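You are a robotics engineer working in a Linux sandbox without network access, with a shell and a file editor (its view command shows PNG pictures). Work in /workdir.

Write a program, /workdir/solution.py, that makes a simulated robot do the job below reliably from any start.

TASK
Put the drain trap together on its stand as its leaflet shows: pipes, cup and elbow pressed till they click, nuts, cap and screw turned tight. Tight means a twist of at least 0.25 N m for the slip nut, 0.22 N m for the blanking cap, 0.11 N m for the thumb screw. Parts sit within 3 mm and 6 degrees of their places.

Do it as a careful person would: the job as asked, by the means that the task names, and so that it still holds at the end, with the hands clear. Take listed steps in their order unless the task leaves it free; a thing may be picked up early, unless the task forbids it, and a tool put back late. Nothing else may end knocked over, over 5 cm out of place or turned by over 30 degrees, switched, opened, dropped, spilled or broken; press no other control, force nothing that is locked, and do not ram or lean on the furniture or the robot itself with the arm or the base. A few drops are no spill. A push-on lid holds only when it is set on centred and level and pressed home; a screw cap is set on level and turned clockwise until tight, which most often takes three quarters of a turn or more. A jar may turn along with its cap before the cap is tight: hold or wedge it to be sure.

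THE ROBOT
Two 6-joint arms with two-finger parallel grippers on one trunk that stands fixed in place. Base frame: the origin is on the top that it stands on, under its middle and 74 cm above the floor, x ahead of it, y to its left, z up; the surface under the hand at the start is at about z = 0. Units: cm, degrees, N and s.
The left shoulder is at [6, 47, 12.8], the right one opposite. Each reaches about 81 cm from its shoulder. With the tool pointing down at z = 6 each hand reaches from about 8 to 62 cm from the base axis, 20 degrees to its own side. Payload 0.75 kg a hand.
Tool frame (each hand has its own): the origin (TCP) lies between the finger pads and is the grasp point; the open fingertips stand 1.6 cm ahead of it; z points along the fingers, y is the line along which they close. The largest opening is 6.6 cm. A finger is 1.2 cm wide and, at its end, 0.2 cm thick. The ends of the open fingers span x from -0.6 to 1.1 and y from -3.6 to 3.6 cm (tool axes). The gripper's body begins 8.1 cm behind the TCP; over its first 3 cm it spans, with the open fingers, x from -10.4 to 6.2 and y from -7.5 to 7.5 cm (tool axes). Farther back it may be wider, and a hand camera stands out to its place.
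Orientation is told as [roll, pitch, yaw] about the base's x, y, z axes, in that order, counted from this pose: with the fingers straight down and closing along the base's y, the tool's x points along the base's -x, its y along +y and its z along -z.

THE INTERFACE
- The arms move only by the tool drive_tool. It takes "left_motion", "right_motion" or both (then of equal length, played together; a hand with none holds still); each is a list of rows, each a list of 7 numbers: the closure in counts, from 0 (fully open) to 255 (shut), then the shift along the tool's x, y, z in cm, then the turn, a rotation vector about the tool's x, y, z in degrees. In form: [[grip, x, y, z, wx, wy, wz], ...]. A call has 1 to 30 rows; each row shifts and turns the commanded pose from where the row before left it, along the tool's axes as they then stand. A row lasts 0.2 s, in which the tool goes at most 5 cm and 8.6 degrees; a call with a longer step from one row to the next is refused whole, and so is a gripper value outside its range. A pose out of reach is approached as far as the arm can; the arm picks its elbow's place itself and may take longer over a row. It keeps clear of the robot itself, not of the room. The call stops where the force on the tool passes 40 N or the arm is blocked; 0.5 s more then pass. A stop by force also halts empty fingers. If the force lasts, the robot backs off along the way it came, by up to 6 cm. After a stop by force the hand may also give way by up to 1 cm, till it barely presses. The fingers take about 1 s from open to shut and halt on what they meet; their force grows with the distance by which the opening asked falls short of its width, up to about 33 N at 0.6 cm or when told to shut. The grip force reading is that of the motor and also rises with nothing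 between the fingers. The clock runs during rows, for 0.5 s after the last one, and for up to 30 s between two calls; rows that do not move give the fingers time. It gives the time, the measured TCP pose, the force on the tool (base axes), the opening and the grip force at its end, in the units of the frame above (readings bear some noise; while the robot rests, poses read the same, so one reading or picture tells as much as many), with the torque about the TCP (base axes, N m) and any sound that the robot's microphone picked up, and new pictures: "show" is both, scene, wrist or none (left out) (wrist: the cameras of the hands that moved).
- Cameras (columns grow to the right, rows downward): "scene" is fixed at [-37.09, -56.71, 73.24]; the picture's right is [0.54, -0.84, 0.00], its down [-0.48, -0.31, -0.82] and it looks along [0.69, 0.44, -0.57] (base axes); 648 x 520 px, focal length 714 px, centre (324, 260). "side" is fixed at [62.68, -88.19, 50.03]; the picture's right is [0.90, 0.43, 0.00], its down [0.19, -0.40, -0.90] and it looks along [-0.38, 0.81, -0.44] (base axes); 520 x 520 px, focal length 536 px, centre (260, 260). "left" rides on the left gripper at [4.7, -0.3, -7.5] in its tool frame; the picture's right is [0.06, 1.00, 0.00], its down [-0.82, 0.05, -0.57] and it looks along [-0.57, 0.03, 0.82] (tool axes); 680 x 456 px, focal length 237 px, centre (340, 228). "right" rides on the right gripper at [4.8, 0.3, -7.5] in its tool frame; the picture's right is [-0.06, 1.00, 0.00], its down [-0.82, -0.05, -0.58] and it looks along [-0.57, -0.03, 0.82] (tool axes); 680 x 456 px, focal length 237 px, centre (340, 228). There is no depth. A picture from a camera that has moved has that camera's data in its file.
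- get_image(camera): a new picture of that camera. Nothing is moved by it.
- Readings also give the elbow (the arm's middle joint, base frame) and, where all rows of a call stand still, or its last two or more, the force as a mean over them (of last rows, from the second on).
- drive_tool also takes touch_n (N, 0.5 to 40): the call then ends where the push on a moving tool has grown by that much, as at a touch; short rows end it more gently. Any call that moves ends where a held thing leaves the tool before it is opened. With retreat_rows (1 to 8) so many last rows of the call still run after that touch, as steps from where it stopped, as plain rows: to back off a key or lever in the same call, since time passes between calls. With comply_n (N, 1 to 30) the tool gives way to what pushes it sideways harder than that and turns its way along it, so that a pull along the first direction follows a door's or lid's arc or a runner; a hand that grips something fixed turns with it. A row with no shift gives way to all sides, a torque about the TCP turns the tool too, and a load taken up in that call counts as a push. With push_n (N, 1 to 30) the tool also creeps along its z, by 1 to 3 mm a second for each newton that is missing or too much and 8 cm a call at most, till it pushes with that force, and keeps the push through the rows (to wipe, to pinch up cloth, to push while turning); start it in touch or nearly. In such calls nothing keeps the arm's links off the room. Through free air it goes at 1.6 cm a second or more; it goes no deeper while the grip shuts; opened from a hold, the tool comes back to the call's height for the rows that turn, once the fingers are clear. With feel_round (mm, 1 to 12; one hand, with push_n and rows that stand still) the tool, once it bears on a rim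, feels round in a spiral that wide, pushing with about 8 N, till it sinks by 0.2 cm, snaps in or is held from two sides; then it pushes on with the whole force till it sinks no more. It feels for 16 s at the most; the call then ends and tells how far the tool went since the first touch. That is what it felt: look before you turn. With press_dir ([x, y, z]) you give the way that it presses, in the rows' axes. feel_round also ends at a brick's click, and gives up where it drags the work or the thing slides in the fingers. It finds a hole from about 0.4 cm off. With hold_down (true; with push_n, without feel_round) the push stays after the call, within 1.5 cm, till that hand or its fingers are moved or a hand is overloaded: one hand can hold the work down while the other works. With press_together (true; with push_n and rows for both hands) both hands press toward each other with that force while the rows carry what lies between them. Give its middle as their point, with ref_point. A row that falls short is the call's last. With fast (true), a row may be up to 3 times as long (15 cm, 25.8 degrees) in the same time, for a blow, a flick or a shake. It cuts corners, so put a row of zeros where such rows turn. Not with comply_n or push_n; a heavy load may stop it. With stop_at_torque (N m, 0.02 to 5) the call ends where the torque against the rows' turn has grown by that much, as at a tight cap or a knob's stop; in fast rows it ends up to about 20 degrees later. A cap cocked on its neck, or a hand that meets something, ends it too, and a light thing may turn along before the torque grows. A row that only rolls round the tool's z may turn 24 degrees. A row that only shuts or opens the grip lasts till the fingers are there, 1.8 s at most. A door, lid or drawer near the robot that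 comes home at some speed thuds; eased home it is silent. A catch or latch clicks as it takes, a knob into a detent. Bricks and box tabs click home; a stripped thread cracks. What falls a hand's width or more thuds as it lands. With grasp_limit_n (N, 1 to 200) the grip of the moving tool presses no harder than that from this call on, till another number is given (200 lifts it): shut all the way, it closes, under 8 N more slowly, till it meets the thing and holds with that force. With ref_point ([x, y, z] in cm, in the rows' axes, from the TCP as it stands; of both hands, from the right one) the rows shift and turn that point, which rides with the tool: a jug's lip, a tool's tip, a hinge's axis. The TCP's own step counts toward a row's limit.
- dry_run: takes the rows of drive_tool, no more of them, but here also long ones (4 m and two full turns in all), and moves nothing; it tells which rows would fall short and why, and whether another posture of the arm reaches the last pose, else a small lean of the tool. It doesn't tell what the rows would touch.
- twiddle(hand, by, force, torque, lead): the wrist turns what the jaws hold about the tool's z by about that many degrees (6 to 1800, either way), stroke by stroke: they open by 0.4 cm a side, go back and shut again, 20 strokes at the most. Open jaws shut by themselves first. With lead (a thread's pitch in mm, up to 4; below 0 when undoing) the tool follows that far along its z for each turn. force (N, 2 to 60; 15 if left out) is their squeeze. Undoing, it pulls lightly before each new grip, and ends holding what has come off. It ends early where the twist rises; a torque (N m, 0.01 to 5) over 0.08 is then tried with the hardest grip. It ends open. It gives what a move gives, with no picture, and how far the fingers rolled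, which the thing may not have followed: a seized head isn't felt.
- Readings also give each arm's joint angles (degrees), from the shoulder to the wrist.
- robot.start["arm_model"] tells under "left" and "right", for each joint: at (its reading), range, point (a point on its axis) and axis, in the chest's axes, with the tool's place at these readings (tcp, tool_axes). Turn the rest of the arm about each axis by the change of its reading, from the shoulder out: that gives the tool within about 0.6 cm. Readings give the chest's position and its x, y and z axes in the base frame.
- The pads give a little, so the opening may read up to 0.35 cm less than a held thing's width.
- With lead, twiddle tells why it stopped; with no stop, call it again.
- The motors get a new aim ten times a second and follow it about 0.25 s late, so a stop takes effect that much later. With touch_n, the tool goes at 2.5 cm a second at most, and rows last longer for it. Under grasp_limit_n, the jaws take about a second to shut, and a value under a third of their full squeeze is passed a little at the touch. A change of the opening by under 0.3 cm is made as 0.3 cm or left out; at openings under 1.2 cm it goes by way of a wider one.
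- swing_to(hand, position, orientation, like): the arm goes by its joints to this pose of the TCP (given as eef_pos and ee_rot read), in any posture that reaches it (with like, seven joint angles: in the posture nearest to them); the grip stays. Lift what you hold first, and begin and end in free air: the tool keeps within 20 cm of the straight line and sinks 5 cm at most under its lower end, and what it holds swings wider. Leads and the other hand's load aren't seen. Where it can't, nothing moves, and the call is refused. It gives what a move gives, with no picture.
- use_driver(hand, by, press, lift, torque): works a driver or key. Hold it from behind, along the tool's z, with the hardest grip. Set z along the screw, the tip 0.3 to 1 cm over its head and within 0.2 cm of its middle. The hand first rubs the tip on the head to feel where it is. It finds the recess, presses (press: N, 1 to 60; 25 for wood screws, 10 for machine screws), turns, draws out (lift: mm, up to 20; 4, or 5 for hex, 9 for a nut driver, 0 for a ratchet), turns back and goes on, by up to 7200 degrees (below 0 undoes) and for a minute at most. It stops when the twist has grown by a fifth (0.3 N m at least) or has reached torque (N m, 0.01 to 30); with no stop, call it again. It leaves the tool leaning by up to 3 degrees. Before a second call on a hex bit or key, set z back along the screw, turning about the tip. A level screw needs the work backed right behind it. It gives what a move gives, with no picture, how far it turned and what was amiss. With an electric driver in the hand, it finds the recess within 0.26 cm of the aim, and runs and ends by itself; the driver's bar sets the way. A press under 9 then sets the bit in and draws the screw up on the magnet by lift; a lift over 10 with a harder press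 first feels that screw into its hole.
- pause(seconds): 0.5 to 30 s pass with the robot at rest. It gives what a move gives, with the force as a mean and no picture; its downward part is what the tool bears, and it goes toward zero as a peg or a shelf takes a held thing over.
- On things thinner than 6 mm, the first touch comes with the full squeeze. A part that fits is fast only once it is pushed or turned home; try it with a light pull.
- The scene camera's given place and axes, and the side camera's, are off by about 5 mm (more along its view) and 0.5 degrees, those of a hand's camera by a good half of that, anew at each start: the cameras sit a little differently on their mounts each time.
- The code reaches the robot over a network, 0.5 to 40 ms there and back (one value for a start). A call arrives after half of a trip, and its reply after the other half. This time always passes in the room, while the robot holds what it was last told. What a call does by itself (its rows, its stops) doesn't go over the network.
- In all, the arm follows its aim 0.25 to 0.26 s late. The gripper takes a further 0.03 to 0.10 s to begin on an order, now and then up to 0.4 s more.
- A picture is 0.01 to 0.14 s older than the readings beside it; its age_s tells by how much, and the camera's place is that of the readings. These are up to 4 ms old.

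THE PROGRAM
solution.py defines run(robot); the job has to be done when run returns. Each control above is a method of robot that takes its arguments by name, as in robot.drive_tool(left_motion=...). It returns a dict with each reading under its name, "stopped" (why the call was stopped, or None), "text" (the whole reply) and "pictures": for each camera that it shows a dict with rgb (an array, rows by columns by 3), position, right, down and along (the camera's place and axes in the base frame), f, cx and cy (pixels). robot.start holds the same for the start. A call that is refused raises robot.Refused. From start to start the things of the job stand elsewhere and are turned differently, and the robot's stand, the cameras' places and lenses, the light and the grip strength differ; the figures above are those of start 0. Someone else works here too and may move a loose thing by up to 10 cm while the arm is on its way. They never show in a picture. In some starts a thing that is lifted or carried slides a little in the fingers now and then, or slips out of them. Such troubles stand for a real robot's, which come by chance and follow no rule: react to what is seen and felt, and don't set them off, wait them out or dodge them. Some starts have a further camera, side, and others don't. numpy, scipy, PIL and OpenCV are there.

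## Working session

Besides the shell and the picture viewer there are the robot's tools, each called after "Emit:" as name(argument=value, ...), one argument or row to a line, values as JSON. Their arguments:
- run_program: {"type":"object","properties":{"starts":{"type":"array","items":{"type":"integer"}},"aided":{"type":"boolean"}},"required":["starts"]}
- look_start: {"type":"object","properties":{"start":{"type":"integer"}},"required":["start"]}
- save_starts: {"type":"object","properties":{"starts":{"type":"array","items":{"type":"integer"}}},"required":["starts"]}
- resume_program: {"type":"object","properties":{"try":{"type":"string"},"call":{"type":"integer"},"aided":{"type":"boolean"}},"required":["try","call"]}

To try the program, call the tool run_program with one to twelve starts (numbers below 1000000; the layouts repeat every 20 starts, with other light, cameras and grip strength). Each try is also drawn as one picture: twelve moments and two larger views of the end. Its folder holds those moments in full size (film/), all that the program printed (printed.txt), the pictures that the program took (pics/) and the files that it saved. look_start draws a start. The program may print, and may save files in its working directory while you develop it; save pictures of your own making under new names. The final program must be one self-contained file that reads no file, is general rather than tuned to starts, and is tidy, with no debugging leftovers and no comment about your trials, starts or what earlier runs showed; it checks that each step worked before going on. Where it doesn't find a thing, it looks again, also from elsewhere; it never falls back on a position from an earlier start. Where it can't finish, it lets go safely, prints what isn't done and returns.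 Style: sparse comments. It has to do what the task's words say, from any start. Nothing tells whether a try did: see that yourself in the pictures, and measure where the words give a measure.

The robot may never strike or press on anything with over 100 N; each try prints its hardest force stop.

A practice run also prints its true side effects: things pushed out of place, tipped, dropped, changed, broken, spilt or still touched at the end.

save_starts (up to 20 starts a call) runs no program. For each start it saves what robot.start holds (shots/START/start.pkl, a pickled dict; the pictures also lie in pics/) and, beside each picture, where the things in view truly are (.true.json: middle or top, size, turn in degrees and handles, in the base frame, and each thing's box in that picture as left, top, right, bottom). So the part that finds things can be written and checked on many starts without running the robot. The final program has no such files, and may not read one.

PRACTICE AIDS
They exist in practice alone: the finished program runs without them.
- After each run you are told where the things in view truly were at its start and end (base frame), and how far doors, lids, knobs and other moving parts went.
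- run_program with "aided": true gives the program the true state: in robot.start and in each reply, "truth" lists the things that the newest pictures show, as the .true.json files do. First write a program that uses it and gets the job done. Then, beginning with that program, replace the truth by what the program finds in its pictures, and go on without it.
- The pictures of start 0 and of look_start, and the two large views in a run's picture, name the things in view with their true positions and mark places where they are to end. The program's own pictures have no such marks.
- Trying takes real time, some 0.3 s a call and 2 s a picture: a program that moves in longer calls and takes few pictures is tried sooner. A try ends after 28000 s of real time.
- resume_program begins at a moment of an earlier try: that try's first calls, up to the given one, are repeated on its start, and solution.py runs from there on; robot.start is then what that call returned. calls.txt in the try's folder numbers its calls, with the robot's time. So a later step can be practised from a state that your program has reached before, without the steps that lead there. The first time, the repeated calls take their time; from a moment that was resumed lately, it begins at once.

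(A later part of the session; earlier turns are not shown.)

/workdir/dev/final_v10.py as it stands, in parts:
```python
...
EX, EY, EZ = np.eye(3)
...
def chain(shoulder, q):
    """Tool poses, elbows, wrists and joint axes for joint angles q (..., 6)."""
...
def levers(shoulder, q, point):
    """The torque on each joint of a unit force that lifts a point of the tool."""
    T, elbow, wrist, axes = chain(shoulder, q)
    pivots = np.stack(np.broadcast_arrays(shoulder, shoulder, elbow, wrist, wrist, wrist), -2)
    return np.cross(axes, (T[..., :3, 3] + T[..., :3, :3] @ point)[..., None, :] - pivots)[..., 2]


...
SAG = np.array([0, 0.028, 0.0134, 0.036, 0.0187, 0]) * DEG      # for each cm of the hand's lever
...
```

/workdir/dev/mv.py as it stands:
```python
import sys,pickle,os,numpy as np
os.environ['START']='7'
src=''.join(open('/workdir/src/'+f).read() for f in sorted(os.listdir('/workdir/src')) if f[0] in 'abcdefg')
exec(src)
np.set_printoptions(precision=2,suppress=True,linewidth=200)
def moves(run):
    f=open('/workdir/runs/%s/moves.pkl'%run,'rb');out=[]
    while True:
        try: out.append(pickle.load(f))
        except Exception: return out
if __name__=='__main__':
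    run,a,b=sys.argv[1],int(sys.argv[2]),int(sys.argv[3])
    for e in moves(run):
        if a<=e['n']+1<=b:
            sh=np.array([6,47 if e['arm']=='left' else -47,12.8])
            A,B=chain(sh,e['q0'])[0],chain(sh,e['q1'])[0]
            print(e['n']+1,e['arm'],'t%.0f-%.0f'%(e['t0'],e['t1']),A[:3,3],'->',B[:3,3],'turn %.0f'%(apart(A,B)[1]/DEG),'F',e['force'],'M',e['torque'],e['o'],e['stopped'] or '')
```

```bash
cd /workdir; grep -v "^   #.*drive_tool : *$" runs/046_start105/log.txt | cut -c1-250 | head -120
```

```text
#5   settle left off [-0.05 -0.04  0.2 ] want [-59.9  31.5  33.9] [  -11.5  5689.5 -8594.4] is [-60.   31.   34.5] [   -5.7  5649.4 -8600.1] aim [-59.8  31.1  33.1] [  -17.2  5695.2 -8577.2] slack [ 0.04  0.2  -0.4 ] [-1.7 25.2  2.9]
#5 steady right 1.47 8 [43.0, 16.0, 100.0, 80.0, 51.0, 74.0] [1.29]
#7   settle right off [-0.   -0.05  0.18] want [ 36.9  10.5 104.4] [4429.  3288.8 4274.3] is [ 36.9  10.1 104.4] [4423.2 3277.3 4297.2] aim [ 36.7   8.1 104.4] [4457.6 3288.8 4268.5] slack [-0.05  0.09  0.01] [ 4.6  0.6 -5.2]
#8 watch right waste cup sure 0.60 score 0.44 n70 [ 0.   -0.05  0.03] [ 0.  -0.4  0. ]
#9   settle right off [ 0.1   0.05 -0.05] want [ 40.5  13.7 102.2] [4537.8 3094.  4245.6] is [ 40.4  14.  102. ] [4549.3 3099.7 4234.2] aim [ 40.6  13.6 101.3] [4566.5 3082.5 4228.4] slack [-0.02 -0.01  0.08] [-3.4 -1.7 -0.6]
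#10 watch right waste cup sure 0.57 score 0.45 n69 [ 0.   -0.    0.01] [ 0.  -0.2 -0. ]
#12   settle right off [ 0.02 -0.02  0.  ] want [ 43.2  16.4 100.1] [4606.6 2945.  4239.9] is [ 43.2  16.3 100.1] [4600.9 2939.3 4239.9] aim [43.4 16.3 99.2] [4641.  2945.  4234.2] slack [-0.    0.11 -0.04] [ 8.  -0.6 -2.3]
#14   fingers right (0, 15) gap 5.30 tcp [ 0.24 -1.2  -1.58] -> [ 0.26 -1.21 -1.61] tilt 66.98
#15 grab 0.03 5.30 5.34 F 0.0 16.2
#16 TRUE !steady waste cup [-0.2  1.  18. ] tilt 0 yaw 163.00 believed [ 0.06  1.01 18.08] tilt 0
#17   settle left off [-0.02 -0.04  0.01] want [-59.9  31.5  33.9] [  -11.5  5689.5 -8594.4] is [-59.9  31.9  33.1] [  -22.9  5718.1 -8582.9] aim [-59.8  31.2  32.9] [  -17.2  5712.4 -8577.2] slack [-0.01 -0.07  0.37] [10.3 -9.7 -2.9]
#18 watch left thumb screw sure 0.52 score 0.78 n51 [ 0.03  0.02 -0.03] [0.1 0.1 0. ]
#19   settle left off [ 0.11  0.08 -0.16] want [-59.7  34.2  34.7] [  -17.2  5769.7 -8582.9] is [-59.6  34.5  34.5] [  -11.5  5786.9 -8565.7] aim [-59.5  33.8  35.1] [   -0.   5769.7 -8571.4] slack [-0.05 -0.17  0.44] [ 10.3 -21.8  -8. ]
#20 watch left thumb screw sure 0.56 score 0.38 n70 [-0.06 -0.09 -0.03] [ 0.3 -0.8 -0. ]
#21   settle left off [0.06 0.   0.05] want [-59.7  37.1  34. ] [  -22.9  5867.1 -8582.9] is [-59.7  37.   34.1] [  -11.5  5861.4 -8577.2] aim [-59.9  36.5  33.7] [  -22.9  5861.4 -8600.1] slack [-0.05 -0.14  0.42] [  0.6 -18.9  -8.6]
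#23   fingers left (0, 200) gap 1.67 tcp [-0.02  0.04  2.87] -> [-0.05  0.04  2.88] tilt 6.64
#24 grab 0.08 1.67 1.74 F 33.0 16.0
#26 piece 254.54 0.04 [-1.94  2.32  3.35] 0.02 0
#27 TRUE !stroke thumb screw [-0.4  1.1 20.6] tilt 2 yaw 49.00 believed [-0.36  0.91 20.39] tilt 7
#29   fingers left (2.8,) gap 2.79 tcp [-0.33  0.11  2.69] -> [-0.36  0.17  2.76] tilt 5.49
#31 watch left thumb screw sure 0.47 score 0.32 n91 [-0.12 -0.02 -0.04] [ 0.2 -0.3 -0. ]
#31 TRUE turning thumb screw [-0.3  1.1 20.6] tilt 1 yaw 49.00 believed [-0.12  1.05 20.41] tilt 0
#32   settle left off [-0.05  0.04 -0.06] want [-59.6  36.8  34.8] [  -22.9  5867.1 -8577.2] is [-59.6  36.8  35. ] [  -22.9  5867.1 -8582.9] aim [-59.5  36.3  34.4] [  -34.4  5861.4 -8594.4] slack [-0.04 -0.13  0.35] [  0.6 -19.5  -5.2]
#34   fingers left (0,) gap 1.67 tcp [-0.13  0.08  2.58] -> [-0.13  0.03  2.38] tilt 5.95
#37 piece 254.46 -0.12 [ 5.51 -9.13 13.91] -0.01 0
#38 TRUE !stroke thumb screw [-0.4  1.1 20.5] tilt 2 yaw 152.00 believed [-0.25  0.82 20.23] tilt 9
#40   fingers left (2.8,) gap 2.79 tcp [-0.17  0.12  2.25] -> [-0.21  0.21  2.36] tilt 5.23
#42 watch left thumb screw sure 0.44 score 0.34 n95 [-0.16  0.02 -0.05] [-0.1 -0.1 -0. ]
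#42 TRUE turning thumb screw [-0.3  1.1 20.6] tilt 1 yaw 151.00 believed [-0.16  1.09 20.4 ] tilt 0
#43   settle left off [-0.02 -0.08  0.03] want [-59.6  36.9  34.5] [  -28.6  5895.7 -8577.2] is [-59.6  36.9  34.6] [  -34.4  5878.5 -8588.6] aim [-59.5  36.4  34.1] [  -40.1  5884.3 -8600.1] slack [-0.03 -0.09  0.31] [ 2.9 -9.2 -2.3]
#45   fingers left (0,) gap 1.67 tcp [-0.28  0.08  2.9 ] -> [-0.14  0.07  2.86] tilt 6.00
#48 piece 254.59 -0.18 [ 2.73 -5.92  9.64] 0.03 0
#49 TRUE !stroke thumb screw [-0.4  1.2 20.5] tilt 2 yaw -109.00 believed [-0.26  0.74 20.17] tilt 9
#51   fingers left (2.77,) gap 2.79 tcp [-0.19  0.16  2.64] -> [-0.2   0.13  2.59] tilt 5.20
#53 watch left thumb screw sure 0.43 score 0.35 n91 [-0.14 -0.02 -0.07] [-0.  -0.4  0. ]
#53 TRUE turning thumb screw [-0.3  1.1 20.5] tilt 2 yaw -109.00 believed [-0.14  1.05 20.38] tilt 0
#55   settle left off [0.   0.04 0.02] want [-59.8  36.6  35.2] [  -34.4  5867.1 -8594.4] is [-59.8  36.7  34.9] [  -40.1  5884.3 -8605.8] aim [-59.7  34.3  35.9] [  -34.4  5844.2 -8582.9] slack [-0.02 -0.09  0.7 ] [  3.4 -24.1   4. ]
#57   fingers left (0,) gap 1.67 tcp [-0.11  0.09  2.63] -> [-0.13  0.08  2.63] tilt 5.59
#60 piece 254.51 -0.19 [-0.82  0.4   5.  ] 0.07 0
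#61 TRUE !stroke thumb screw [-0.5  1.3 20.4] tilt 3 yaw -4.00 believed [-0.31  0.86 20.16] tilt 9
#63   fingers left (2.77,) gap 2.79 tcp [-0.28  0.18  2.39] -> [-0.23  0.13  2.31] tilt 5.20
#65 watch left thumb screw sure 0.43 score 0.33 n85 [-0.18 -0.02 -0.06] [ 0.  -0.2 -0. ]
#65 TRUE turning thumb screw [-0.4  1.2 20.4] tilt 2 yaw -5.00 believed [-0.18  1.05 20.39] tilt 0
#68   settle left off [-0.    0.12  0.16] want [-60.1  36.2  35.8] [  -34.4  5849.9 -8605.8] is [-60.1  36.1  35.7] [  -22.9  5861.4 -8623. ] aim [-60.1  35.9  34.7] [  -40.1  5872.8 -8617.3] slack [-0.02  0.04 -0.25] [-1.1  5.7 14.9]
#70   fingers left (0,) gap 1.63 tcp [-0.18  0.18  2.98] -> [-0.15  0.19  2.99] tilt 5.56
   #73 t1800 drive_tool : stopped in row 6 (left hand): the torque grew by the amount asked
#73 piece 51.70 -0.05 [ 5.9 -9.8  9.7] -0.11 0
#74 TRUE !stroke thumb screw [-0.5  1.2 20.4] tilt 3 yaw -60.00 believed [-0.16  1.22 20.3 ] tilt 5
#88 snug [0.13 0.17 0.17 0.16 0.18 0.17 0.14 0.18 0.13 0.14 0.16 0.08 0.16 0.13]
#90   fingers left (2.77,) gap 2.75 tcp [-0.18  0.39  3.01] -> [-0.22  0.37  3.  ] tilt 6.13
#92 watch left thumb screw sure 0.35 score 0.39 n85 [-0.35 -0.01  0.04] [ 0.1 -0.5  0. ]
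#92 TRUE turning thumb screw [-0.5  1.3 20.4] tilt 3 yaw -66.00 believed [-0.35  1.06 20.49] tilt 0
#95   settle left off [-0.    0.11  0.67] want [-59.9  36.3  35.4] [  -34.4  5867.1 -8600.1] is [-59.9  35.9  34.9] [  -34.4  5884.3 -8605.8] aim [-60.2  36.4  34.5] [  -22.9  5884.3 -8560. ] slack [-0.08  0.59  0.26] [ 2.9 16.6 30.9]
#97   fingers left (0,) gap 0.00 tcp [-0.41  0.31  3.54] -> [-0.49  0.24  3.58] tilt 6.09
#98 TRUE TROUBLE the fingers missed the thumb screw thumb screw [-0.5  1.2 20.4] tilt 2 yaw -66.00 believed [-0.35  1.06 20.49] tilt 0
#100   fingers left (3.04,) gap 2.99 tcp [-0.54  0.31  3.67] -> [-0.62  0.37  3.79] tilt 5.82
#103   fingers right (6.6,) gap 6.60 tcp [-0.   -1.05 -1.41] -> [-0.   -1.04 -1.4 ] tilt 67.03
#108   settle left off [ 0.04 -0.05 -0.15] want [-59.7  30.3  36.1] [  -34.4  5626.4 -8582.9] is [-59.6  30.9  35.4] [  -40.1  5660.8 -8582.9] aim [-59.5  30.   36.1] [  -45.8  5615.  -8571.4] slack [-0.02 -0.23  0.52] [  2.3 -22.9   1.1]
#108 steady right 1.47 8 [43.0, 16.0, 100.0, 80.0, 51.0, 74.0] [1.25]
#110   settle right off [0.   0.09 0.05] want [ 37.   10.4 104.4] [4429. 3283. 4280.] is [ 37.1  10.5 104.1] [4423.2 3283.  4285.7] aim [ 36.8   8.1 104.5] [4480.5 3260.1 4291.5] slack [-0.2  -0.1   0.21] [ 25.2 -12.    5.7]
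#111 watch right waste cup sure 0.54 score 0.45 n72 [ 0.02 -0.12  0.15] [-0.3 -0.2 -0. ]
#112   settle right off [ 0.    0.03 -0.01] want [ 40.2  13.5 102.2] [4526.4 3105.4 4251.3] is [ 40.3  13.6 102.2] [4526.4 3099.7 4239.9] aim [ 40.2  13.2 101.6] [4577.9 3088.2 4245.6] slack [-0.21 -0.11  0.21] [ 24.1 -10.3  14.9]
#113 watch right waste cup sure 0.58 score 0.45 n69 [0.   0.01 0.01] [-0.  -0.1  0. ]
#115   settle right off [-0.1   0.01 -0.07] want [ 43.   16.2 100.1] [4595.1 2962.2 4251.3] is [43.  16.3 99.9] [4560.7 2973.7 4268.5] aim [ 42.6  15.5 100.3] [4618.  2939.3 4251.3] slack [-0.28 -0.12  0.3 ] [ 34.4 -15.5   1.7]
#117   fingers right (0, 15) gap 5.30 tcp [ 0.15 -1.31 -1.68] -> [ 0.16 -1.28 -1.62] tilt 66.68
#118 grab 0.12 5.30 5.34 F 0.0 15.7
#119 TRUE !steady waste cup [-0.3  0.8 18.2] tilt 0 yaw 163.00 believed [-0.05  0.97 18.29] tilt 0
#120   settle left off [ 0.22 -0.01  0.  ] want [-59.7  30.3  36.1] [  -34.4  5626.4 -8582.9] is [-59.5  30.5  35.8] [  -34.4  5620.7 -8571.4] aim [-59.7  27.7  36.4] [  -28.6  5603.5 -8571.4] slack [-0.02 -0.19  0.38] [-0.  -9.2 -2.9]
#121 watch left thumb screw sure 0.49 score 0.71 n50 [-0.   -0.08 -0.15] [ 0.2 -0.   0. ]
#122   settle left off [ 0.   -0.    0.11] want [-60.2  34.3  34.9] [  -11.5  5775.4 -8611.6] is [-60.3  34.2  35. ] [   -5.7  5764.  -8623. ] aim [-60.4  33.8  34.5] [   -5.7  5775.4 -8623. ] slack [ 0.   -0.12  0.33] [-7.4 -5.2  1.1]
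#123 watch left thumb screw sure 0.54 score 0.47 n64 [ 0.04 -0.01  0.01] [-0.1  0.3 -0. ]
#125   settle left off [-0.04 -0.03 -0.11] want [-60.4  37.   34.6] [   -5.7  5844.2 -8617.3] is [-60.4  36.6  35.5] [  -11.5  5809.8 -8611.6] aim [-60.4  36.6  34.1] [    0.   5855.6 -8617.3] slack [ 0.    0.1  -0.31] [ 3.4 24.1  1.1]
#127   fingers left (0, 200) gap 1.67 tcp [-0.11  0.05  2.65] -> [-0.16  0.1   2.68] tilt 6.37
#128 grab 0.12 1.67 1.74 F 33.5 16.0
   #130 t1870 drive_tool : stopped in row 3 (left hand): the torque grew by the amount asked
#130 piece 11.74 -0.12 [ 5.5 -9.1 10.8] -0.12 0
#131 TRUE !stroke thumb screw [-0.5  0.9 20.4] tilt 2 yaw -66.00 believed [-0.08  1.25 20.23] tilt 4
#135 snug [0.16 0.21 0.21 0.24]
#137   fingers left (2.77,) gap 2.75 tcp [-0.26  0.39  2.88] -> [-0.31  0.34  2.83] tilt 5.77
#138   fingers left (2.75,) gap 2.75 tcp [-0.31  0.34  2.83] -> [-0.3   0.34  2.83] tilt 5.77
#140   fingers right (6.6,) gap 6.60 tcp [ 0.16 -1.28 -1.62] -> [ 0.   -1.19 -1.42] tilt 66.91
#142 spy left thumb screw sure 0.54 score 0.65 n56 7.37 [ 0.05 -0.07  0.08] 0.72
#142 TRUE tight thumb screw [-0.2  0.8 20.4] tilt 0 yaw -66.00 believed [ 0.05  1.   20.43] tilt 1
#142 TRUE step thumb screw [-0.2  0.8 20.4] tilt 0 yaw -66.00 believed [ 0.    1.07 20.35] tilt 0
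== step done thumb screw at t 1883 cpu 5
#146   settle right off [ 0.08  0.27 -0.08] want [32.  31.6 72.1] [ -51.6 3500.8  137.5] is [32.4 31.9 71.8] [ -85.9 3489.3  131.8] aim [31.6 31.1 71.4] [ -40.1 3483.6  131.8] slack [-0.52 -0.2   0.3 ] [40.1  2.3  5.2]
#147 watch right strainer dome sure 0.77 score 0.56 n171 [-0.15  0.09  0.1 ] [ 0.6  0.9 -0. ]
#147 confirm 16.33 16.21
#148   settle right off [0.08 0.19 0.03] want [31.7 35.3 71.3] [  17.2 3363.3  103.1] is [31.9 35.4 71.1] [  11.5 3351.8   80.2] aim [31.  34.7 70.8] [  63.  3346.1   97.4] slack [-0.57 -0.26  0.4 ] [40.1  6.3 20.1]
#149 watch right strainer dome sure 0.00 score 0.56 n205 [ 0.02  0.   -0.  ] [-0.2 -0.4 -0. ]
#149 confirm 16.53 16.47
#153   settle right off [-0.03  0.01 -0.16] want [31.9 37.9 71.3] [ -11.5 3197.1  120.3] is [31.9 38.2 71.1] [ -17.2 3208.6  126.1] aim [31.3 34.7 71.9] [  34.4 3191.4  126.1] slack [-0.47 -0.7   0.67] [37.8  1.7 13.2]
#154   fingers right (0, 200) gap 2.79 tcp [ 21.55 -17.48 -16.89] -> [ 21.55 -17.47 -16.84] tilt 14.54
#155 grab 0.17 2.79 2.90 F 0.1 32.7
#157 hold right strainer dome sure 0.82 score 0.59 n159 [-0.02 -0.01  0.08] [ 0.8  0.1 -0.2] wide 0.59
#157 options 3.59 7.82 6.88
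#157 TRUE held strainer dome [ 21.4 -16.3   6.3] tilt 0 yaw 15.00 believed [ 21.53 -16.28   6.38] tilt 0
#160 hold right strainer dome sure 0.46 score 0.55 n157 [ 0.01 -0.   -0.05] [ 0.1 -0.4 -0. ] wide 0.55
#160 host waste flange sure 0.46 score 0.60 n94 [-0.05 -0.    0.02]
#162 hold right strainer dome sure 0.50 score 0.59 n156 [ 0.  0. -0.] [-0.1  0.   0. ] wide 0.59
#164   settle right off [-0.03  0.04 -0.01] want [60.6 32.8 36.1] [  28.6 5540.5   57.3] is [60.7 32.6 36.5] [  22.9 5523.3   51.6] aim [59.8 31.3 34.9] [  68.8 5574.9  103.1] slack [-0.69 -0.29 -0.54] [33.8 33.2 33.2]
#165 hold right strainer dome sure 0.52 score 0.64 n156 [0.   0.01 0.01] [-0.2  0.2  0. ] wide 0.65
#165   settle right off [-0.02  0.06 -0.01] want [60.7 32.8 36.1] [  28.6 5540.5   57.3] is [60.8 32.8 36.1] [  17.2 5534.8   51.6] aim [59.8 31.3 34.9] [  68.8 5574.9  103.1] slack [-0.69 -0.29 -0.54] [33.8 33.2 33.2]
#166 down 2.83 [-0.06 -0.1   2.89] [ 8.52 15.5   7.29]
```

```bash
cd /workdir; grep -h "short by" runs/043_*/log.txt | cut -c1-260 | head -20; echo; grep -h "REFUSED" runs/043_*/log.txt | cut -c1-200 | head; echo; grep -n "TROUBLE.*thumb screw" runs/043_*/log.txt runs/042_*/log.txt | cut -c1-200; cat /tmp/mv.py
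```

```text
runs/043_start43/log.txt:666:#1183 TRUE TROUBLE the thumb screw does not come down tight thumb screw [-0.2  0.9 20.4] tilt 0 yaw -79.00 believed [ 0.21  1.05 21.1 ] tilt 2
runs/043_start45/log.txt:565:#980 TRUE TROUBLE the hand is held off the thumb screw thumb screw [-0.4  1.  20.6] tilt 1 yaw 91.00 believed [-0.21  1.08 20.43] tilt 0
runs/043_start45/log.txt:576:#1011 TRUE TROUBLE the fingers missed the thumb screw thumb screw [-0.3  1.  20.6] tilt 0 yaw 91.00 believed [-0.08  1.08 20.44] tilt 0
runs/043_start47/log.txt:639:#1150 TRUE TROUBLE the thumb screw has slipped out of the fingers thumb screw [ 0.1  1.5 20.4] tilt 3 yaw -153.00 believed [ 0.14  1.07 20.35] tilt 0
runs/043_start47/log.txt:655:#1205 TRUE TROUBLE the thumb screw has slipped out of the fingers thumb screw [-0.6  0.7 20.4] tilt 3 yaw -168.00 believed [ 0.14  1.04 20.37] tilt 0
runs/043_start54/log.txt:691:#1313 TRUE TROUBLE the thumb screw does not come down tight thumb screw [ 0.1  1.1 20.4] tilt 0 yaw 9.00 believed [ 0.16  1.   21.05] tilt 2
runs/043_start55/log.txt:628:#1129 TRUE TROUBLE the fingers missed the thumb screw thumb screw [ 0.   1.2 20.4] tilt 0 yaw 143.00 believed [ 0.09  1.18 20.38] tilt 0
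runs/043_start55/log.txt:636:#1157 TRUE TROUBLE the hand is held off the thumb screw thumb screw [ 0.   1.2 20.4] tilt 0 yaw 143.00 believed [ 0.11  1.17 20.37] tilt 0
runs/043_start57/log.txt:729:#1412 TRUE TROUBLE the thumb screw does not come down tight thumb screw [-0.3  0.9 20.4] tilt 0 yaw -32.00 believed [ 0.11  1.02 21.06] tilt 1
runs/042_start2/log.txt:658:#1198 TRUE TROUBLE out of reach thumb screw [10.  13.1  9.6] tilt 86 yaw -139.00 believed [ 9.84 13.17  9.48] tilt 87
runs/042_start2/log.txt:715:#1342 TRUE TROUBLE the thumb screw has slipped out of the fingers thumb screw [-0.6  0.5 20.4] tilt 3 yaw 18.00 believed [ 0.06  1.1  20.44] tilt 0
runs/042_start44/log.txt:584:#1007 TRUE TROUBLE the thumb screw does not lie as it did thumb screw unknown [8.7 8.7 1.8] 
runs/042_start45/log.txt:651:#1251 TRUE TROUBLE the hand is held off the thumb screw thumb screw [-0.4  0.9 20.8] tilt 0 yaw 131.00 believed [-0.07  1.22 20.63] tilt 0
runs/042_start45/log.txt:672:#1312 TRUE TROUBLE the fingers missed the thumb screw thumb screw [ 0.   0.6 20.5] tilt 3 yaw 69.00 believed [-0.01  1.18 20.47] tilt 0
runs/042_start45/log.txt:689:#1363 TRUE TROUBLE the fingers missed the thumb screw thumb screw [-0.5  0.9 20.6] tilt 1 yaw -51.00 believed [-0.12  1.11 20.43] tilt 0
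runs/042_start45/log.txt:696:#1384 TRUE TROUBLE the hand is held off the waste cup thumb screw [ 0.1  1.4 20.4] tilt 3 yaw -50.00 believed [-0.04  1.14 20.44] tilt 0
runs/042_start45/log.txt:702:#1402 TRUE TROUBLE the hand is held off the waste cup thumb screw [ 0.3  1.8 20.6] tilt 9 yaw -48.00 believed [-0.04  1.14 20.44] tilt 0
runs/042_start45/log.txt:706:#1418 TRUE TROUBLE the hand is held off the waste cup thumb screw [ 0.4  1.7 20.7] tilt 11 yaw -48.00 believed [-0.04  1.14 20.44] tilt 0
runs/042_start45/log.txt:714:#1444 TRUE TROUBLE the hand is held off the waste cup thumb screw [-0.4  2.2 20.6] tilt 13 yaw -45.00 believed [ 0.05  1.06 20.35] tilt 0
runs/042_start45/log.txt:718:#1462 TRUE TROUBLE the hand is held off the waste cup thumb screw [-0.1  2.7 20.6] tilt 21 yaw -53.00 believed [ 0.05  1.06 20.35] tilt 0
runs/042_start45/log.txt:722:#1479 TRUE TROUBLE the hand is held off the waste cup thumb screw [-0.3  2.1 20.6] tilt 11 yaw -62.00 believed [ 0.05  1.06 20.35] tilt 0
runs/042_start45/log.txt:729:#1503 TRUE TROUBLE the hand is held off the waste cup thumb screw [-0.2  2.  20.6] tilt 10 yaw -65.00 believed [ 0.02  1.14 20.39] tilt 0
runs/042_start45/log.txt:733:#1519 TRUE TROUBLE the hand is held off the waste cup thumb screw [-0.2  2.1 20.6] tilt 11 yaw -54.00 believed [ 0.02  1.14 20.39] tilt 0
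runs/042_start45/log.txt:737:#1535 TRUE TROUBLE the hand is held off the waste cup thumb screw [-0.4  2.5 20.6] tilt 16 yaw -57.00 believed [ 0.02  1.14 20.39] tilt 0
runs/042_start45/log.txt:745:#1559 TRUE TROUBLE the hand is held off the waste cup thumb screw [-0.5  2.1 20.6] tilt 11 yaw -46.00 believed [ 0.04  1.02 20.35] tilt 0
runs/042_start48/log.txt:586:#1043 TRUE TROUBLE out of reach thumb screw [10.4 15.4  9.1] tilt 88 yaw -157.00 believed [10.66 16.18  9.2 ] tilt 88
runs/042_start58/log.txt:685:#1269 TRUE TROUBLE the thumb screw does not find its way in thumb screw [ 0.4  1.7 20.5] tilt 25 yaw -120.00 believed [-0.07  1.06 21.55] tilt 2
import sys,pickle,numpy as np
np.set_printoptions(precision=2,suppress=True,linewidth=200)
def load(p):
    f=open(p,'rb');o=[]
    while 1:
        try:o.append(pickle.load(f))
        except Exception:return o
run,a,b=sys.argv[1],int(sys.argv[2]),int(sys.argv[3]);D=np.pi/180
M={m['n']+1:m for m in load(f'/workdir/runs/{run}/moves.pkl')}
for c in load(f'/workdir/runs/{run}/calls.pkl'):
    if a<=c['n']<=b:
        m=M.get(c['n'])
        print(c['n'],c['h'][0],c['rows'],c['eef_pos'],c['wrist_force'],c['finger_gap'],*(('q',(m['q1']/D).round(1),'err',((m['q1']-m['path'][-1])/D).round(1),'slack',(m['slack']/D).round(1)[:3]) if m else ()))
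```

```bash
cd /workdir; cat > /tmp/mv3.py <<'EOF'
import sys,pickle,numpy as np
sys.path.insert(0,'/workdir/dev')
from final_v10 import *
np.set_printoptions(precision=2,suppress=True,linewidth=220)
def load(p):
    f=open(p,'rb');o=[]
    while 1:
        try:o.append(pickle.load(f))
        except Exception:return o
run,a,b=sys.argv[1],int(sys.argv[2]),int(sys.argv[3]);D=np.pi/180
SH={'left':np.array([6,47,12.8]),'right':np.array([6,-47,12.8])}
M={m['n']+1:m for m in load(f'/workdir/runs/{run}/moves.pkl')}
for c in load(f'/workdir/runs/{run}/calls.pkl'):
    if a<=c['n']<=b:
        m=M.get(c['n']);k=[1,2,4]
        if not m: print(c['n'],c['h'][0],c['name'][:5],c['rows'],c['eef_pos'],c['finger_gap']);continue
        sh=SH[c['h']];sag=SAG*levers(sh,m['q1'],-8*EZ)
        e=chain(sh,m['q1'])[0][:3,3]-chain(sh,m['path'][-1])[0][:3,3]
        print(c['n'],c['h'][0],c['rows'],'q',(m['q1']/D)[k].round(1),'wanted',((m['path'][-1]-m['q0'])/D)[k],'went',((m['q1']-m['q0'])/D)[k],'aim moved',((m['aim1']-m['aim0'])/D)[k],'lag',((m['aim1']-m['q1']-sag)/D)[k],'slack',(m['slack']/D)[k],'err',e)
EOF
python3 /tmp/mv3.py 043_start45 965 1050; echo;  python3 /tmp/mv3.py 043_start55 1120 1185
```

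```text
966 r 6 q [ 13.5 102.6  54.1] wanted [ 3.22 -2.66 -3.83] went [ 3.12 -2.57 -4.12] aim moved [ 3.16 -3.18 -3.74] lag [ 1.14 -0.25 -0.11] slack [-0.05  0.24 -0.17] err [ 0.03 -0.02 -0.02]
968 r 5 q [ 16.2 100.5  52.1] wanted [ 2.7  -2.41 -2.15] went [ 2.66 -2.27 -2.07] aim moved [ 2.61 -2.21 -2.11] lag [ 1.11 -0.34 -0.27] slack [-0.01  0.21  0.03] err [-0.15  0.03 -0.01]
969 r 3 q [ 16.3 100.3  52.1] wanted [ 0.04 -0.14 -0.07] went [ 0.1  -0.2  -0.07] aim moved [ 0.01 -0.06 -0.03] lag [ 1.03 -0.21 -0.23] slack [ 0.    0.15 -0.  ] err [-0.05  0.07  0.01]
970 r drive 2 [32.33, -0.85, 18.7] 6.55
971 r drive 2 [32.3, -0.83, 18.73] 5.24
973 l 3 q [ 31.1  34.3 100.3] wanted [-0.06  0.34 -0.29] went [ 0.13  0.17 -0.5 ] aim moved [-1.09 -0.35 -0.37] lag [-0.82  0.93 -0.28] slack [-0.33  0.35 -0.27] err [ 0.08 -0.11 -0.05]
975 l 6 q [ 34.   35.2 101.9] wanted [2.33 1.44 1.33] went [2.97 0.75 1.69] aim moved [3.81 1.48 1.59] lag [ 0.12  1.51 -0.33] slack [-0.33  0.42 -0.19] err [ 0.03 -0.13 -0.24]
977 l 5 q [ 35.9  35.  103.4] wanted [ 2.19 -0.    1.43] went [ 2.12 -0.7   1.61] aim moved [ 2.34 -0.43  1.35] lag [ 0.57  1.37 -0.41] slack [-0.59  0.7  -0.44] err [-0.05 -0.08  0.43]
978 l 3 q [ 36.   35.5 102.9] wanted [ 0.07  0.69 -0.19] went [ 0.13  0.59 -0.48] aim moved [ 0.03  0.43 -0.51] lag [ 0.47  1.22 -0.44] slack [-0.56  0.7  -0.51] err [ 0.16 -0.06  0.01]
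979 l 3 q [ 35.8  36.6 103. ] wanted [-0.06  0.11  0.29] went [-0.21  1.05  0.12] aim moved [-1.23  0.    0.65] lag [-0.55  0.17  0.08] slack [-0.56  0.7  -0.31] err [ 0.01  0.17 -0.35]
980 l 3 q [ 36.1  34.2 103.8] wanted [ 0.15 -0.94  0.17] went [ 0.37 -2.39  0.77] aim moved [ 1.23 -1.48  0.07] lag [ 0.31  1.08 -0.62] slack [-0.56  0.04 -0.24] err [-0.   -0.1   0.55]
981 l drive 2 [32.04, 0.96, 24.01] 3.06
982 l drive 2 [32.04, 0.95, 24.05] 3.06
983 l 7 q [ 31.8  33.8 102.1] wanted [-4.81  1.15 -1.85] went [-4.28  0.11 -1.55] aim moved [-5.92  1.09 -2.18] lag [-2.26  2.16 -1.18] slack [-0.65  0.7  -0.66] err [ 0.18 -0.09  0.08]
984 r drive 1 [32.24, -0.82, 18.74] 5.24
985 r drive 2 [32.26, -0.82, 18.75] 6.6
986 r 7 q [ 11.5 103.8  55.7] wanted [-4.48  3.33  4.19] went [-4.66  3.34  3.93] aim moved [-5.59  3.82  4.28] lag [-0.91  0.57  0.48] slack [ 0.    0.17 -0.  ] err [-0.06  0.08  0.14]
987 r 29 q [-18.3 102.6  95.6] wanted [-29.34  -0.71  39.55] went [-29.77  -1.17  39.87] aim moved [-28.99  -1.58  39.32] lag [-0.63  0.13 -0.01] slack [0.04 0.08 0.09] err [-0.06 -0.06  0.43]
988 l 3 q [ 30.7  34.6 100.1] wanted [-1.35  1.53 -2.2 ] went [-1.05  0.79 -2.06] aim moved [-0.53  0.12 -1.6 ] lag [-1.73  1.49 -0.71] slack [-0.35  0.35 -0.35] err [-0.02 -0.15  0.13]
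989 r 29 q [ 10.6 104.6  57.7] wanted [ 28.72   2.12 -37.79] went [ 28.92   1.99 -37.93] aim moved [ 30.06   2.57 -38.01] lag [ 1.    0.75 -0.15] slack [ 0.1   0.2  -0.07] err [-0.01  0.06 -0.2 ]
991 r 5 q [ 13.7 102.1  54.5] wanted [ 2.98 -2.3  -3.35] went [ 3.16 -2.79 -3.3 ] aim moved [ 2.99 -2.97 -3.33] lag [ 0.94  0.33 -0.28] slack [ 0.02  0.26 -0.01] err [0.12 0.13 0.15]
993 r 5 q [ 16.2 100.6  52. ] wanted [ 2.53 -1.96 -2.55] went [ 2.55 -1.75 -2.47] aim moved [ 2.55 -1.82 -2.51] lag [ 1.03 -0.03 -0.34] slack [-0.04  0.59 -0.03] err [-0.18  0.03 -0.09]
994 r 3 q [ 16.3 100.5  51.9] wanted [-0.01 -0.21 -0.09] went [ 0.06 -0.08 -0.17] aim moved [-0.25 -0.08 -0.04] lag [ 0.73 -0.04 -0.2 ] slack [-0.05  0.51 -0.07] err [ 0.01  0.02 -0.07]
995 r drive 2 [32.41, -0.87, 18.66] 6.6
996 r drive 2 [32.42, -0.9, 18.67] 5.24
998 l 3 q [ 30.5  34.2 100.3] wanted [-0.3   0.74 -0.14] went [-0.2  -0.46  0.26] aim moved [0.12 0.   0.15] lag [-1.42  1.95 -0.82] slack [-0.23  0.35 -0.2 ] err [0.08 0.01 0.55]
999 l 3 q [ 30.4  34.3 100.2] wanted [-0.1   1.19 -0.4 ] went [-0.09  0.15 -0.11] aim moved [-0.04  0.35 -0.28] lag [-1.37  2.15 -0.99] slack [-0.27  0.7  -0.48] err [0.08 0.02 0.56]
1000 l 3 q [30.3 35.9 99. ] wanted [-0.    1.04 -0.29] went [-0.14  1.61 -1.25] aim moved [ 0.08 -0.   -0.2 ] lag [-1.14  0.54  0.06] slack [-0.27  0.7  -0.68] err [ 0.11 -0.18 -0.11]
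1002 l 5 q [ 34.3  33.6 102.8] wanted [ 3.45 -0.82  2.98] went [ 4.23 -2.74  3.99] aim moved [ 5.17 -1.1   2.99] lag [ 0.04  1.81 -0.8 ] slack [-0.27  0.3  -0.01] err [ 0.15 -0.05  0.27]
1003 l 3 q [ 34.3  33.4 102.5] wanted [-0.78  1.92 -1.01] went [ 0.02 -0.15 -0.29] aim moved [-2.49  1.22 -1.13] lag [-2.47  3.18 -1.63] slack [-0.59  0.7  -0.7 ] err [ 0.23 -0.15  0.35]
1004 l 3 q [ 33.8  34.4 101.8] wanted [-0.8   2.07 -0.72] went [-0.54  0.99 -0.67] aim moved [-0.11  0.   -0.  ] lag [-2.05  2.19 -0.96] slack [-0.7  0.7 -0.7] err [ 0.12 -0.17  0.35]
1006 l 5 q [ 37.2  33.3 104.3] wanted [2.73 0.16 1.91] went [ 3.46 -1.27  2.53] aim moved [ 5.06 -0.95  2.31] lag [-0.34  2.34 -1.1 ] slack [-0.7  0.7 -0.7] err [-0.04 -0.21  0.06]
1007 l 3 q [ 36.8  33.1 104.1] wanted [-0.73  1.42 -0.62] went [-0.35 -0.14 -0.2 ] aim moved [-2.18  0.19 -0.44] lag [-2.17  2.67 -1.34] slack [-0.7  0.7 -0.7] err [ 0.07 -0.18  0.46]
1008 l 3 q [ 36.6  33.7 103.7] wanted [-0.38  1.56 -0.42] went [-0.23  0.53 -0.36] aim moved [0. 0. 0.] lag [-1.95  2.14 -0.98] slack [-0.7  0.7 -0.7] err [ 0.07 -0.17  0.4 ]
1009 l 3 q [ 36.6  33.5 104. ] wanted [-0.16  1.03 -0.06] went [ 0.01 -0.19  0.32] aim moved [0. 0. 0.] lag [-1.96  2.33 -1.3 ] slack [-0.7  0.7 -0.7] err [ 0.04 -0.1   0.48]
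1010 l drive 3 [32.31, 0.99, 24.4] 3.06
1011 l drive 2 [32.35, 0.99, 24.74] 0.0
1012 l drive 4 [32.37, 0.93, 25.67] 0.0
1013 l drive 2 [32.37, 0.99, 25.71] 3.0
1014 r drive 1 [32.39, -0.91, 18.66] 5.24
1015 r drive 2 [32.38, -0.96, 18.58] 6.6
1016 r 8 q [ 11.8 103.7  56.3] wanted [-4.44  3.27  4.2 ] went [-4.56  3.31  4.16] aim moved [-5.42  3.6   4.62] lag [-1.02  0.82  0.23] slack [-0.05  0.46 -0.03] err [ 0.02 -0.07  0.03]
1017 r 29 q [-18.3 102.9  95.1] wanted [-29.69  -0.57  38.95] went [-30.1   -0.79  38.73] aim moved [-29.26  -1.55  38.88] lag [-0.68  0.03  0.43] slack [-0.    0.22 -0.01] err [-0.01  0.17  0.3 ]
1018 l 4 q [ 30.9  34.1 100.4] wanted [-6.14  5.8  -5.56] went [-5.94  4.96 -5.34] aim moved [-6.69  3.66 -4.5 ] lag [-1.64  1.6  -0.79] slack [-0.35  0.35 -0.35] err [-0.02 -0.11  0.27]
1019 r 29 q [ 10.3 104.8  57.6] wanted [ 28.66   1.91 -37.33] went [ 28.64   1.87 -37.41] aim moved [ 30.04   2.41 -37.88] lag [ 1.2   0.61 -0.1 ] slack [0.08 0.15 0.04] err [-0.06  0.01 -0.05]
1021 r 5 q [ 13.8 102.3  54.7] wanted [ 3.27 -2.38 -3.21] went [ 3.5  -2.68 -2.96] aim moved [ 3.18 -3.01 -3.24] lag [ 0.96  0.05 -0.4 ] slack [0.09 0.17 0.07] err [ 0.11 -0.   -0.02]
1023 r 5 q [ 16.1 100.8  51.9] wanted [ 2.4  -2.02 -2.71] went [ 2.36 -1.76 -2.85] aim moved [ 2.46 -1.92 -2.61] lag [ 1.14 -0.38 -0.19] slack [ 0.    0.29 -0.11] err [-0.07  0.06  0.01]
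1024 r drive 2 [32.27, -0.91, 18.66] 6.6
1025 r drive 2 [32.3, -0.81, 18.69] 5.25
1027 l 3 q [ 30.6  33.9 100.8] wanted [-0.2   0.84 -0.22] went [-0.33 -0.18  0.44] aim moved [0.13 0.   0.13] lag [-1.19  1.78 -1.1 ] slack [-0.22  0.35 -0.22] err [0.04 0.18 0.63]
1028 l 3 q [30.7 34.8 99.9] wanted [ 0.13  1.02 -0.66] went [ 0.13  0.88 -0.95] aim moved [ 2.23  0.35 -0.46] lag [ 0.92  1.25 -0.61] slack [-0.17  0.7  -0.68] err [ 0.03 -0.12  0.1 ]
1030 l 6 q [ 33.6  35.8 101.9] wanted [2.96 0.62 1.87] went [3.1  0.81 2.08] aim moved [2.8  0.72 2.13] lag [ 0.78  0.92 -0.46] slack [-0.17  0.7  -0.48] err [-0.09  0.03 -0.24]
1032 l 5 q [ 36.7  34.2 103.6] wanted [ 2.8  -0.94  1.61] went [ 3.23 -1.93  1.89] aim moved [ 2.68 -1.36  1.64] lag [ 0.44  1.21 -0.62] slack [-0.22  0.62 -0.56] err [ 0.1  -0.12  0.12]
1033 l 3 q [ 36.6  34.4 103.3] wanted [-0.43  0.99 -0.28] went [-0.1   0.2  -0.36] aim moved [-2.35  0.9  -0.58] lag [-1.81  1.9  -0.84] slack [-0.39  0.7  -0.7 ] err [ 0.12 -0.19  0.12]
1034 l 3 q [ 36.2  35.  103.1] wanted [-0.33  0.79  0.08] went [-0.44  0.6  -0.17] aim moved [-0.13  0.    0.36] lag [-1.51  1.3  -0.31] slack [-0.53  0.7  -0.67] err [ 0.07 -0.07  0.21]
1035 l 3 q [ 36.7  33.9 104.3] wanted [0.1  0.19 0.24] went [ 0.57 -1.08  1.13] aim moved [2.01 0.   0.16] lag [-0.06  2.38 -1.29] slack [-0.48  0.7  -0.61] err [0.01 0.01 0.22]
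1036 l drive 3 [32.19, 1.02, 23.84] 3.0
1037 l drive 2 [32.17, 0.99, 24.13] 1.65
1038 l drive 2 [32.18, 0.99, 24.15] 1.65
1039 l drive 24 [32.23, 1.05, 24.0] 1.66
1041 l drive 3 [32.28, 1.01, 23.99] 1.66
1042 l drive 2 [32.31, 1.02, 23.99] 2.76
1043 l drive 15 [32.38, 0.84, 24.27] 2.76
1045 l 3 q [ 36.   35.4 102.5] wanted [-1.19  4.34 -2.  ] went [-1.17  4.13 -2.26] aim moved [-2.37  4.42 -2.78] lag [-1.59  1.33 -0.66] slack [-0.48  0.7  -0.7 ] err [ 0.06 -0.12  0.1 ]
1046 l 3 q [ 35.7  36.  102.9] wanted [-0.02  0.22  0.26] went [-0.37  0.57  0.4 ] aim moved [-0.01  0.    0.62] lag [-1.23  0.76 -0.44] slack [-0.49  0.7  -0.52] err [-0.09  0.15  0.13]
1047 l 3 q [ 35.7  35.7 102.2] wanted [ 0.35 -0.35 -0.14] went [ 0.06 -0.26 -0.67] aim moved [ 2.32 -0.96 -0.5 ] lag [ 1.03  0.06 -0.26] slack [-0.35  0.56 -0.57] err [ 0.06 -0.1   0.23]
1048 l drive 3 [32.26, 0.95, 23.5] 2.76
1049 l drive 2 [32.14, 0.97, 23.52] 1.66
1050 l drive 2 [32.03, 1.02, 23.48] 1.66

1120 r drive 3 [33.15, -4.51, 23.01] 1.52
1121 r drive 3 [33.15, -4.52, 23.03] 1.48
1122 r drive 2 [33.15, -4.44, 23.36] 2.58
1123 r drive 5 [33.07, -4.52, 23.74] 2.58
1125 r 3 q [ 33.4  39.7 106.5] wanted [-0.    1.43 -0.63] went [-0.79  2.29 -1.35] aim moved [-0.02  0.31 -0.07] lag [ 0.75 -0.44  0.51] slack [0. 0. 0.] err [-0.12  0.01  0.26]
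1126 r 3 q [ 33.5  38.2 107.7] wanted [ 0.79 -0.85  0.73] went [ 0.05 -1.45  1.19] aim moved [ 1.12 -1.42  0.95] lag [ 1.81 -0.41  0.27] slack [ 0.   -0.6   0.51] err [-0.12 -0.14  0.94]
1127 r 3 q [ 33.6  38.6 107.2] wanted [ 0.73  0.6  -0.46] went [ 0.07  0.38 -0.51] aim moved [ 0.29  1.24 -0.76] lag [2.03 0.45 0.02] slack [ 0.29 -0.18  0.19] err [-0.02 -0.06  0.68]
1128 r drive 3 [32.73, -4.33, 23.97] 2.58
1129 r drive 2 [32.77, -4.39, 24.03] 0.0
1130 l drive 1 [33.08, -3.38, 18.9] 5.32
1131 l drive 2 [33.08, -3.39, 18.91] 6.61
1132 l 8 q [36.1 82.1 82.3] wanted [-1.31  2.08  4.08] went [-0.98  2.25  4.02] aim moved [-2.3   2.11  4.38] lag [-1.1   0.05  0.1 ] slack [ 0.32 -0.18 -0.18] err [ 0.03  0.   -0.38]
1133 r drive 1 [32.77, -4.44, 24.17] 0.0
1134 r drive 2 [32.76, -4.45, 24.1] 3.0
1135 r 7 q [ 29.   36.1 106.7] wanted [-3.19 -2.29 -0.52] went [-4.48 -1.92 -1.  ] aim moved [-4.31 -2.74 -0.62] lag [ 0.74 -0.87  0.47] slack [ 0.55 -0.09  0.21] err [-0.16 -0.18  0.95]
1136 l 28 q [-18.5 102.3  95.1] wanted [-54.48  21.15  12.25] went [-54.51  20.23  12.74] aim moved [-53.69  21.35  12.19] lag [-0.97  1.2  -0.34] slack [ 0.09 -0.13 -0.08] err [0.14 0.1  0.49]
1137 r swing 0 [32.45, -4.87, 29.24] 3.0
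1138 r 3 q [ 30.4  34.8 107. ] wanted [ 1.45 -1.06  0.27] went [ 1.57 -1.06  0.19] aim moved [ 2.37 -1.63  0.68] lag [ 0.97 -0.4   0.3 ] slack [0. 0. 0.] err [ 0.01  0.07 -0.1 ]
1139 l 28 q [35.3 82.9 83.8] wanted [ 53.99 -19.73 -11.18] went [ 53.71 -19.39 -11.29] aim moved [ 55.43 -21.05 -11.15] lag [ 1.42 -0.5  -0.32] slack [ 0.05  0.26 -0.21] err [ 0.02  0.21 -0.11]
1141 l 6 q [36.4 81.4 80.9] wanted [ 0.87 -1.37 -2.99] went [ 1.12 -1.43 -2.99] aim moved [ 0.72 -1.29 -2.96] lag [ 1.   -0.23 -0.38] slack [ 0.16  0.12 -0.17] err [ 0.01 -0.04 -0.21]
1143 l 5 q [37.1 80.1 78.5] wanted [ 0.72 -1.51 -2.45] went [ 0.73 -1.4  -2.37] aim moved [ 0.78 -1.45 -2.45] lag [ 1.14 -0.37 -0.47] slack [ 0.06  0.14 -0.17] err [-0.14 -0.01 -0.08]
1144 l 3 q [37.1 79.9 78.5] wanted [-0.01 -0.1  -0.08] went [ 0.06 -0.19 -0.02] aim moved [-0.13 -0.04 -0.03] lag [ 0.96 -0.22 -0.48] slack [ 0.06  0.1  -0.2 ] err [-0.06 -0.05  0.  ]
1145 l drive 2 [33.11, -3.41, 18.93] 6.61
1146 l drive 2 [33.1, -3.41, 18.94] 5.32
1148 r 3 q [ 29.9  34.9 107.1] wanted [-0.12  0.01  0.08] went [-0.55  0.01  0.06] aim moved [-2.2   0.06  0.02] lag [-0.69 -0.35  0.25] slack [-0.02  0.    0.02] err [-0.13 -0.05  0.37]
1149 r 3 q [ 30.2  34.6 107.3] wanted [ 0.43 -0.    0.02] went [ 0.37 -0.26  0.18] aim moved [ 2.35 -0.01  0.01] lag [ 1.3  -0.1   0.08] slack [0.14 0.   0.02] err [ 0.07 -0.09  0.18]
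1151 r 6 q [ 33.9  35.5 109.1] wanted [3.19 0.86 1.53] went [3.23 1.55 1.46] aim moved [3.51 0.72 2.  ] lag [ 1.22 -0.28  0.25] slack [ 0.17  0.   -0.04] err [-0.07 -0.05 -0.38]
1152 r 3 q [ 34.2  33.8 109.7] wanted [-0.04 -0.69  0.08] went [ 0.36 -1.68  0.62] aim moved [-0.81 -1.3   0.03] lag [ 0.05  0.1  -0.33] slack [ 0.15 -0.48 -0.01] err [0.06 0.02 0.14]
1154 r 5 q [ 33.9  39.7 106.3] wanted [-0.49  6.03 -3.02] went [-0.76  6.77 -3.82] aim moved [-1.04  5.71 -2.83] lag [-0.68 -0.11  0.19] slack [ 0.15  0.21 -0.39] err [-0.05  0.13 -0.14]
1155 r 3 q [ 34.4  39.  107.2] wanted [ 0.26 -0.74  0.8 ] went [ 0.46 -0.76  0.9 ] aim moved [ 2.29 -1.34  1.  ] lag [ 1.15 -0.69  0.29] slack [ 0.26 -0.3   0.17] err [ 0.04 -0.02 -0.16]
1156 r 3 q [ 33.9  38.8 106.9] wanted [-0.2   0.02 -0.1 ] went [-0.43 -0.18 -0.34] aim moved [-2.26  0.17 -0.47] lag [-0.68 -0.33  0.16] slack [ 0.18 -0.29  0.13] err [0.06 0.06 0.31]
1157 r 3 q [ 35.   38.5 108.2] wanted [0.23 0.21 0.24] went [ 1.09 -0.25  1.27] aim moved [2.27 0.66 0.6 ] lag [ 0.51  0.57 -0.51] slack [ 0.27 -0.29  0.3 ] err [-0.08 -0.09 -0.52]
1158 l drive 1 [33.07, -3.4, 18.94] 5.32
1159 l drive 2 [33.08, -3.4, 18.97] 6.61
1160 l 7 q [36.1 82.1 82.5] wanted [-1.3   2.11  4.09] went [-0.98  2.15  4.09] aim moved [-2.45  2.58  4.25] lag [-1.35  0.51 -0.01] slack [ 0.06  0.14 -0.22] err [-0.   -0.1  -0.17]
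1161 r drive 1 [32.69, -4.35, 22.45] 3.0
1162 r drive 2 [32.7, -4.35, 22.47] 3.0
1163 r 7 q [ 32.4  35.  108.4] wanted [-2.17 -4.16  0.84] went [-2.58 -3.5   0.39] aim moved [-3.24 -4.57  0.9 ] lag [-0.75 -1.05  0.24] slack [-0.07  0.02 -0.42] err [-0.04 -0.02  0.04]
1164 l 30 q [-18.4 102.2  95.4] wanted [-54.45  21.12  12.12] went [-54.48  20.1   12.91] aim moved [-53.55  21.06  12.13] lag [-1.1   1.49 -0.68] slack [-0.04  0.06 -0.11] err [ 0.01 -0.04  0.54]
1165 l drive 2 [30.65, 37.85, 26.43] 6.61
1166 r 3 q [ 30.1  34.4 107. ] wanted [-2.15 -0.07 -1.37] went [-2.36 -0.66 -1.43] aim moved [-2.43  0.35 -1.91] lag [-0.84 -0.03 -0.21] slack [ 0.05 -0.22 -0.06] err [ 0.13 -0.04  0.5 ]
1167 r 3 q [ 30.4  35.5 106.6] wanted [0.2  0.6  0.06] went [ 0.34  1.15 -0.36] aim moved [2.26 1.24 0.28] lag [1.08 0.05 0.42] slack [ 0.13  0.2  -0.03] err [ 0.01  0.12 -0.39]
1168 r 3 q [ 30.4  34.6 107.2] wanted [-0.14 -0.55  0.42] went [ 0.02 -0.89  0.59] aim moved [-2.23 -1.21  0.34] lag [-1.17 -0.27  0.18] slack [ 0.07 -0.19  0.13] err [ 0.15 -0.07  0.04]
1169 l 29 q [35.3 82.9 83.6] wanted [ 53.98 -19.64 -11.44] went [ 53.75 -19.31 -11.75] aim moved [ 55.49 -21.16 -11.2 ] lag [ 1.31 -0.39 -0.24] slack [-0.01  0.35 -0.33] err [ 0.04  0.15 -0.18]
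1171 l 6 q [36.  81.8 80.8] wanted [ 0.77 -1.39 -2.77] went [ 0.71 -1.13 -2.85] aim moved [ 0.59 -1.14 -2.83] lag [ 1.23 -0.44 -0.26] slack [ 0.08  0.22 -0.11] err [ 0.    0.08 -0.14]
1173 l 5 q [37.  80.3 78.4] wanted [ 0.99 -1.73 -2.42] went [ 1.03 -1.52 -2.47] aim moved [ 0.91 -1.57 -2.45] lag [ 1.15 -0.5  -0.26] slack [ 0.1   0.12 -0.08] err [-0.06 -0.05 -0.06]
1174 l drive 2 [33.03, -3.4, 18.88] 6.61
1175 l drive 2 [33.03, -3.4, 18.9] 5.32
1177 r 3 q [ 29.9  35.4 106.7] wanted [-0.15  0.33 -0.18] went [-0.6   0.8  -0.51] aim moved [-0.07  0.98 -0.54] lag [-0.64 -0.08  0.14] slack [ 0.01 -0.03  0.03] err [-0.08 -0.03  0.17]
1179 r 6 q [ 33.7  34.8 109.2] wanted [3.51 0.3  1.94] went [3.26 0.5  1.78] aim moved [ 6.01 -1.08  2.98] lag [ 1.51 -0.49  0.65] slack [ 0.18 -0.35  0.26] err [-0.03 -0.02  0.11]
1181 r 5 q [ 34.5  38.4 107.6] wanted [ 0.16  4.77 -2.35] went [ 0.37  4.47 -2.03] aim moved [ 0.44  4.48 -2.35] lag [ 1.15  0.36 -0.2 ] slack [ 0.28 -0.35  0.33] err [ 0.03 -0.04 -0.04]
1182 r drive 2 [32.68, -4.36, 23.13] 3.0
1183 r drive 2 [32.56, -4.27, 23.13] 1.63
1184 r drive 2 [32.56, -4.26, 23.12] 1.63
1185 r drive 24 [32.52, -4.28, 23.1] 1.63
```

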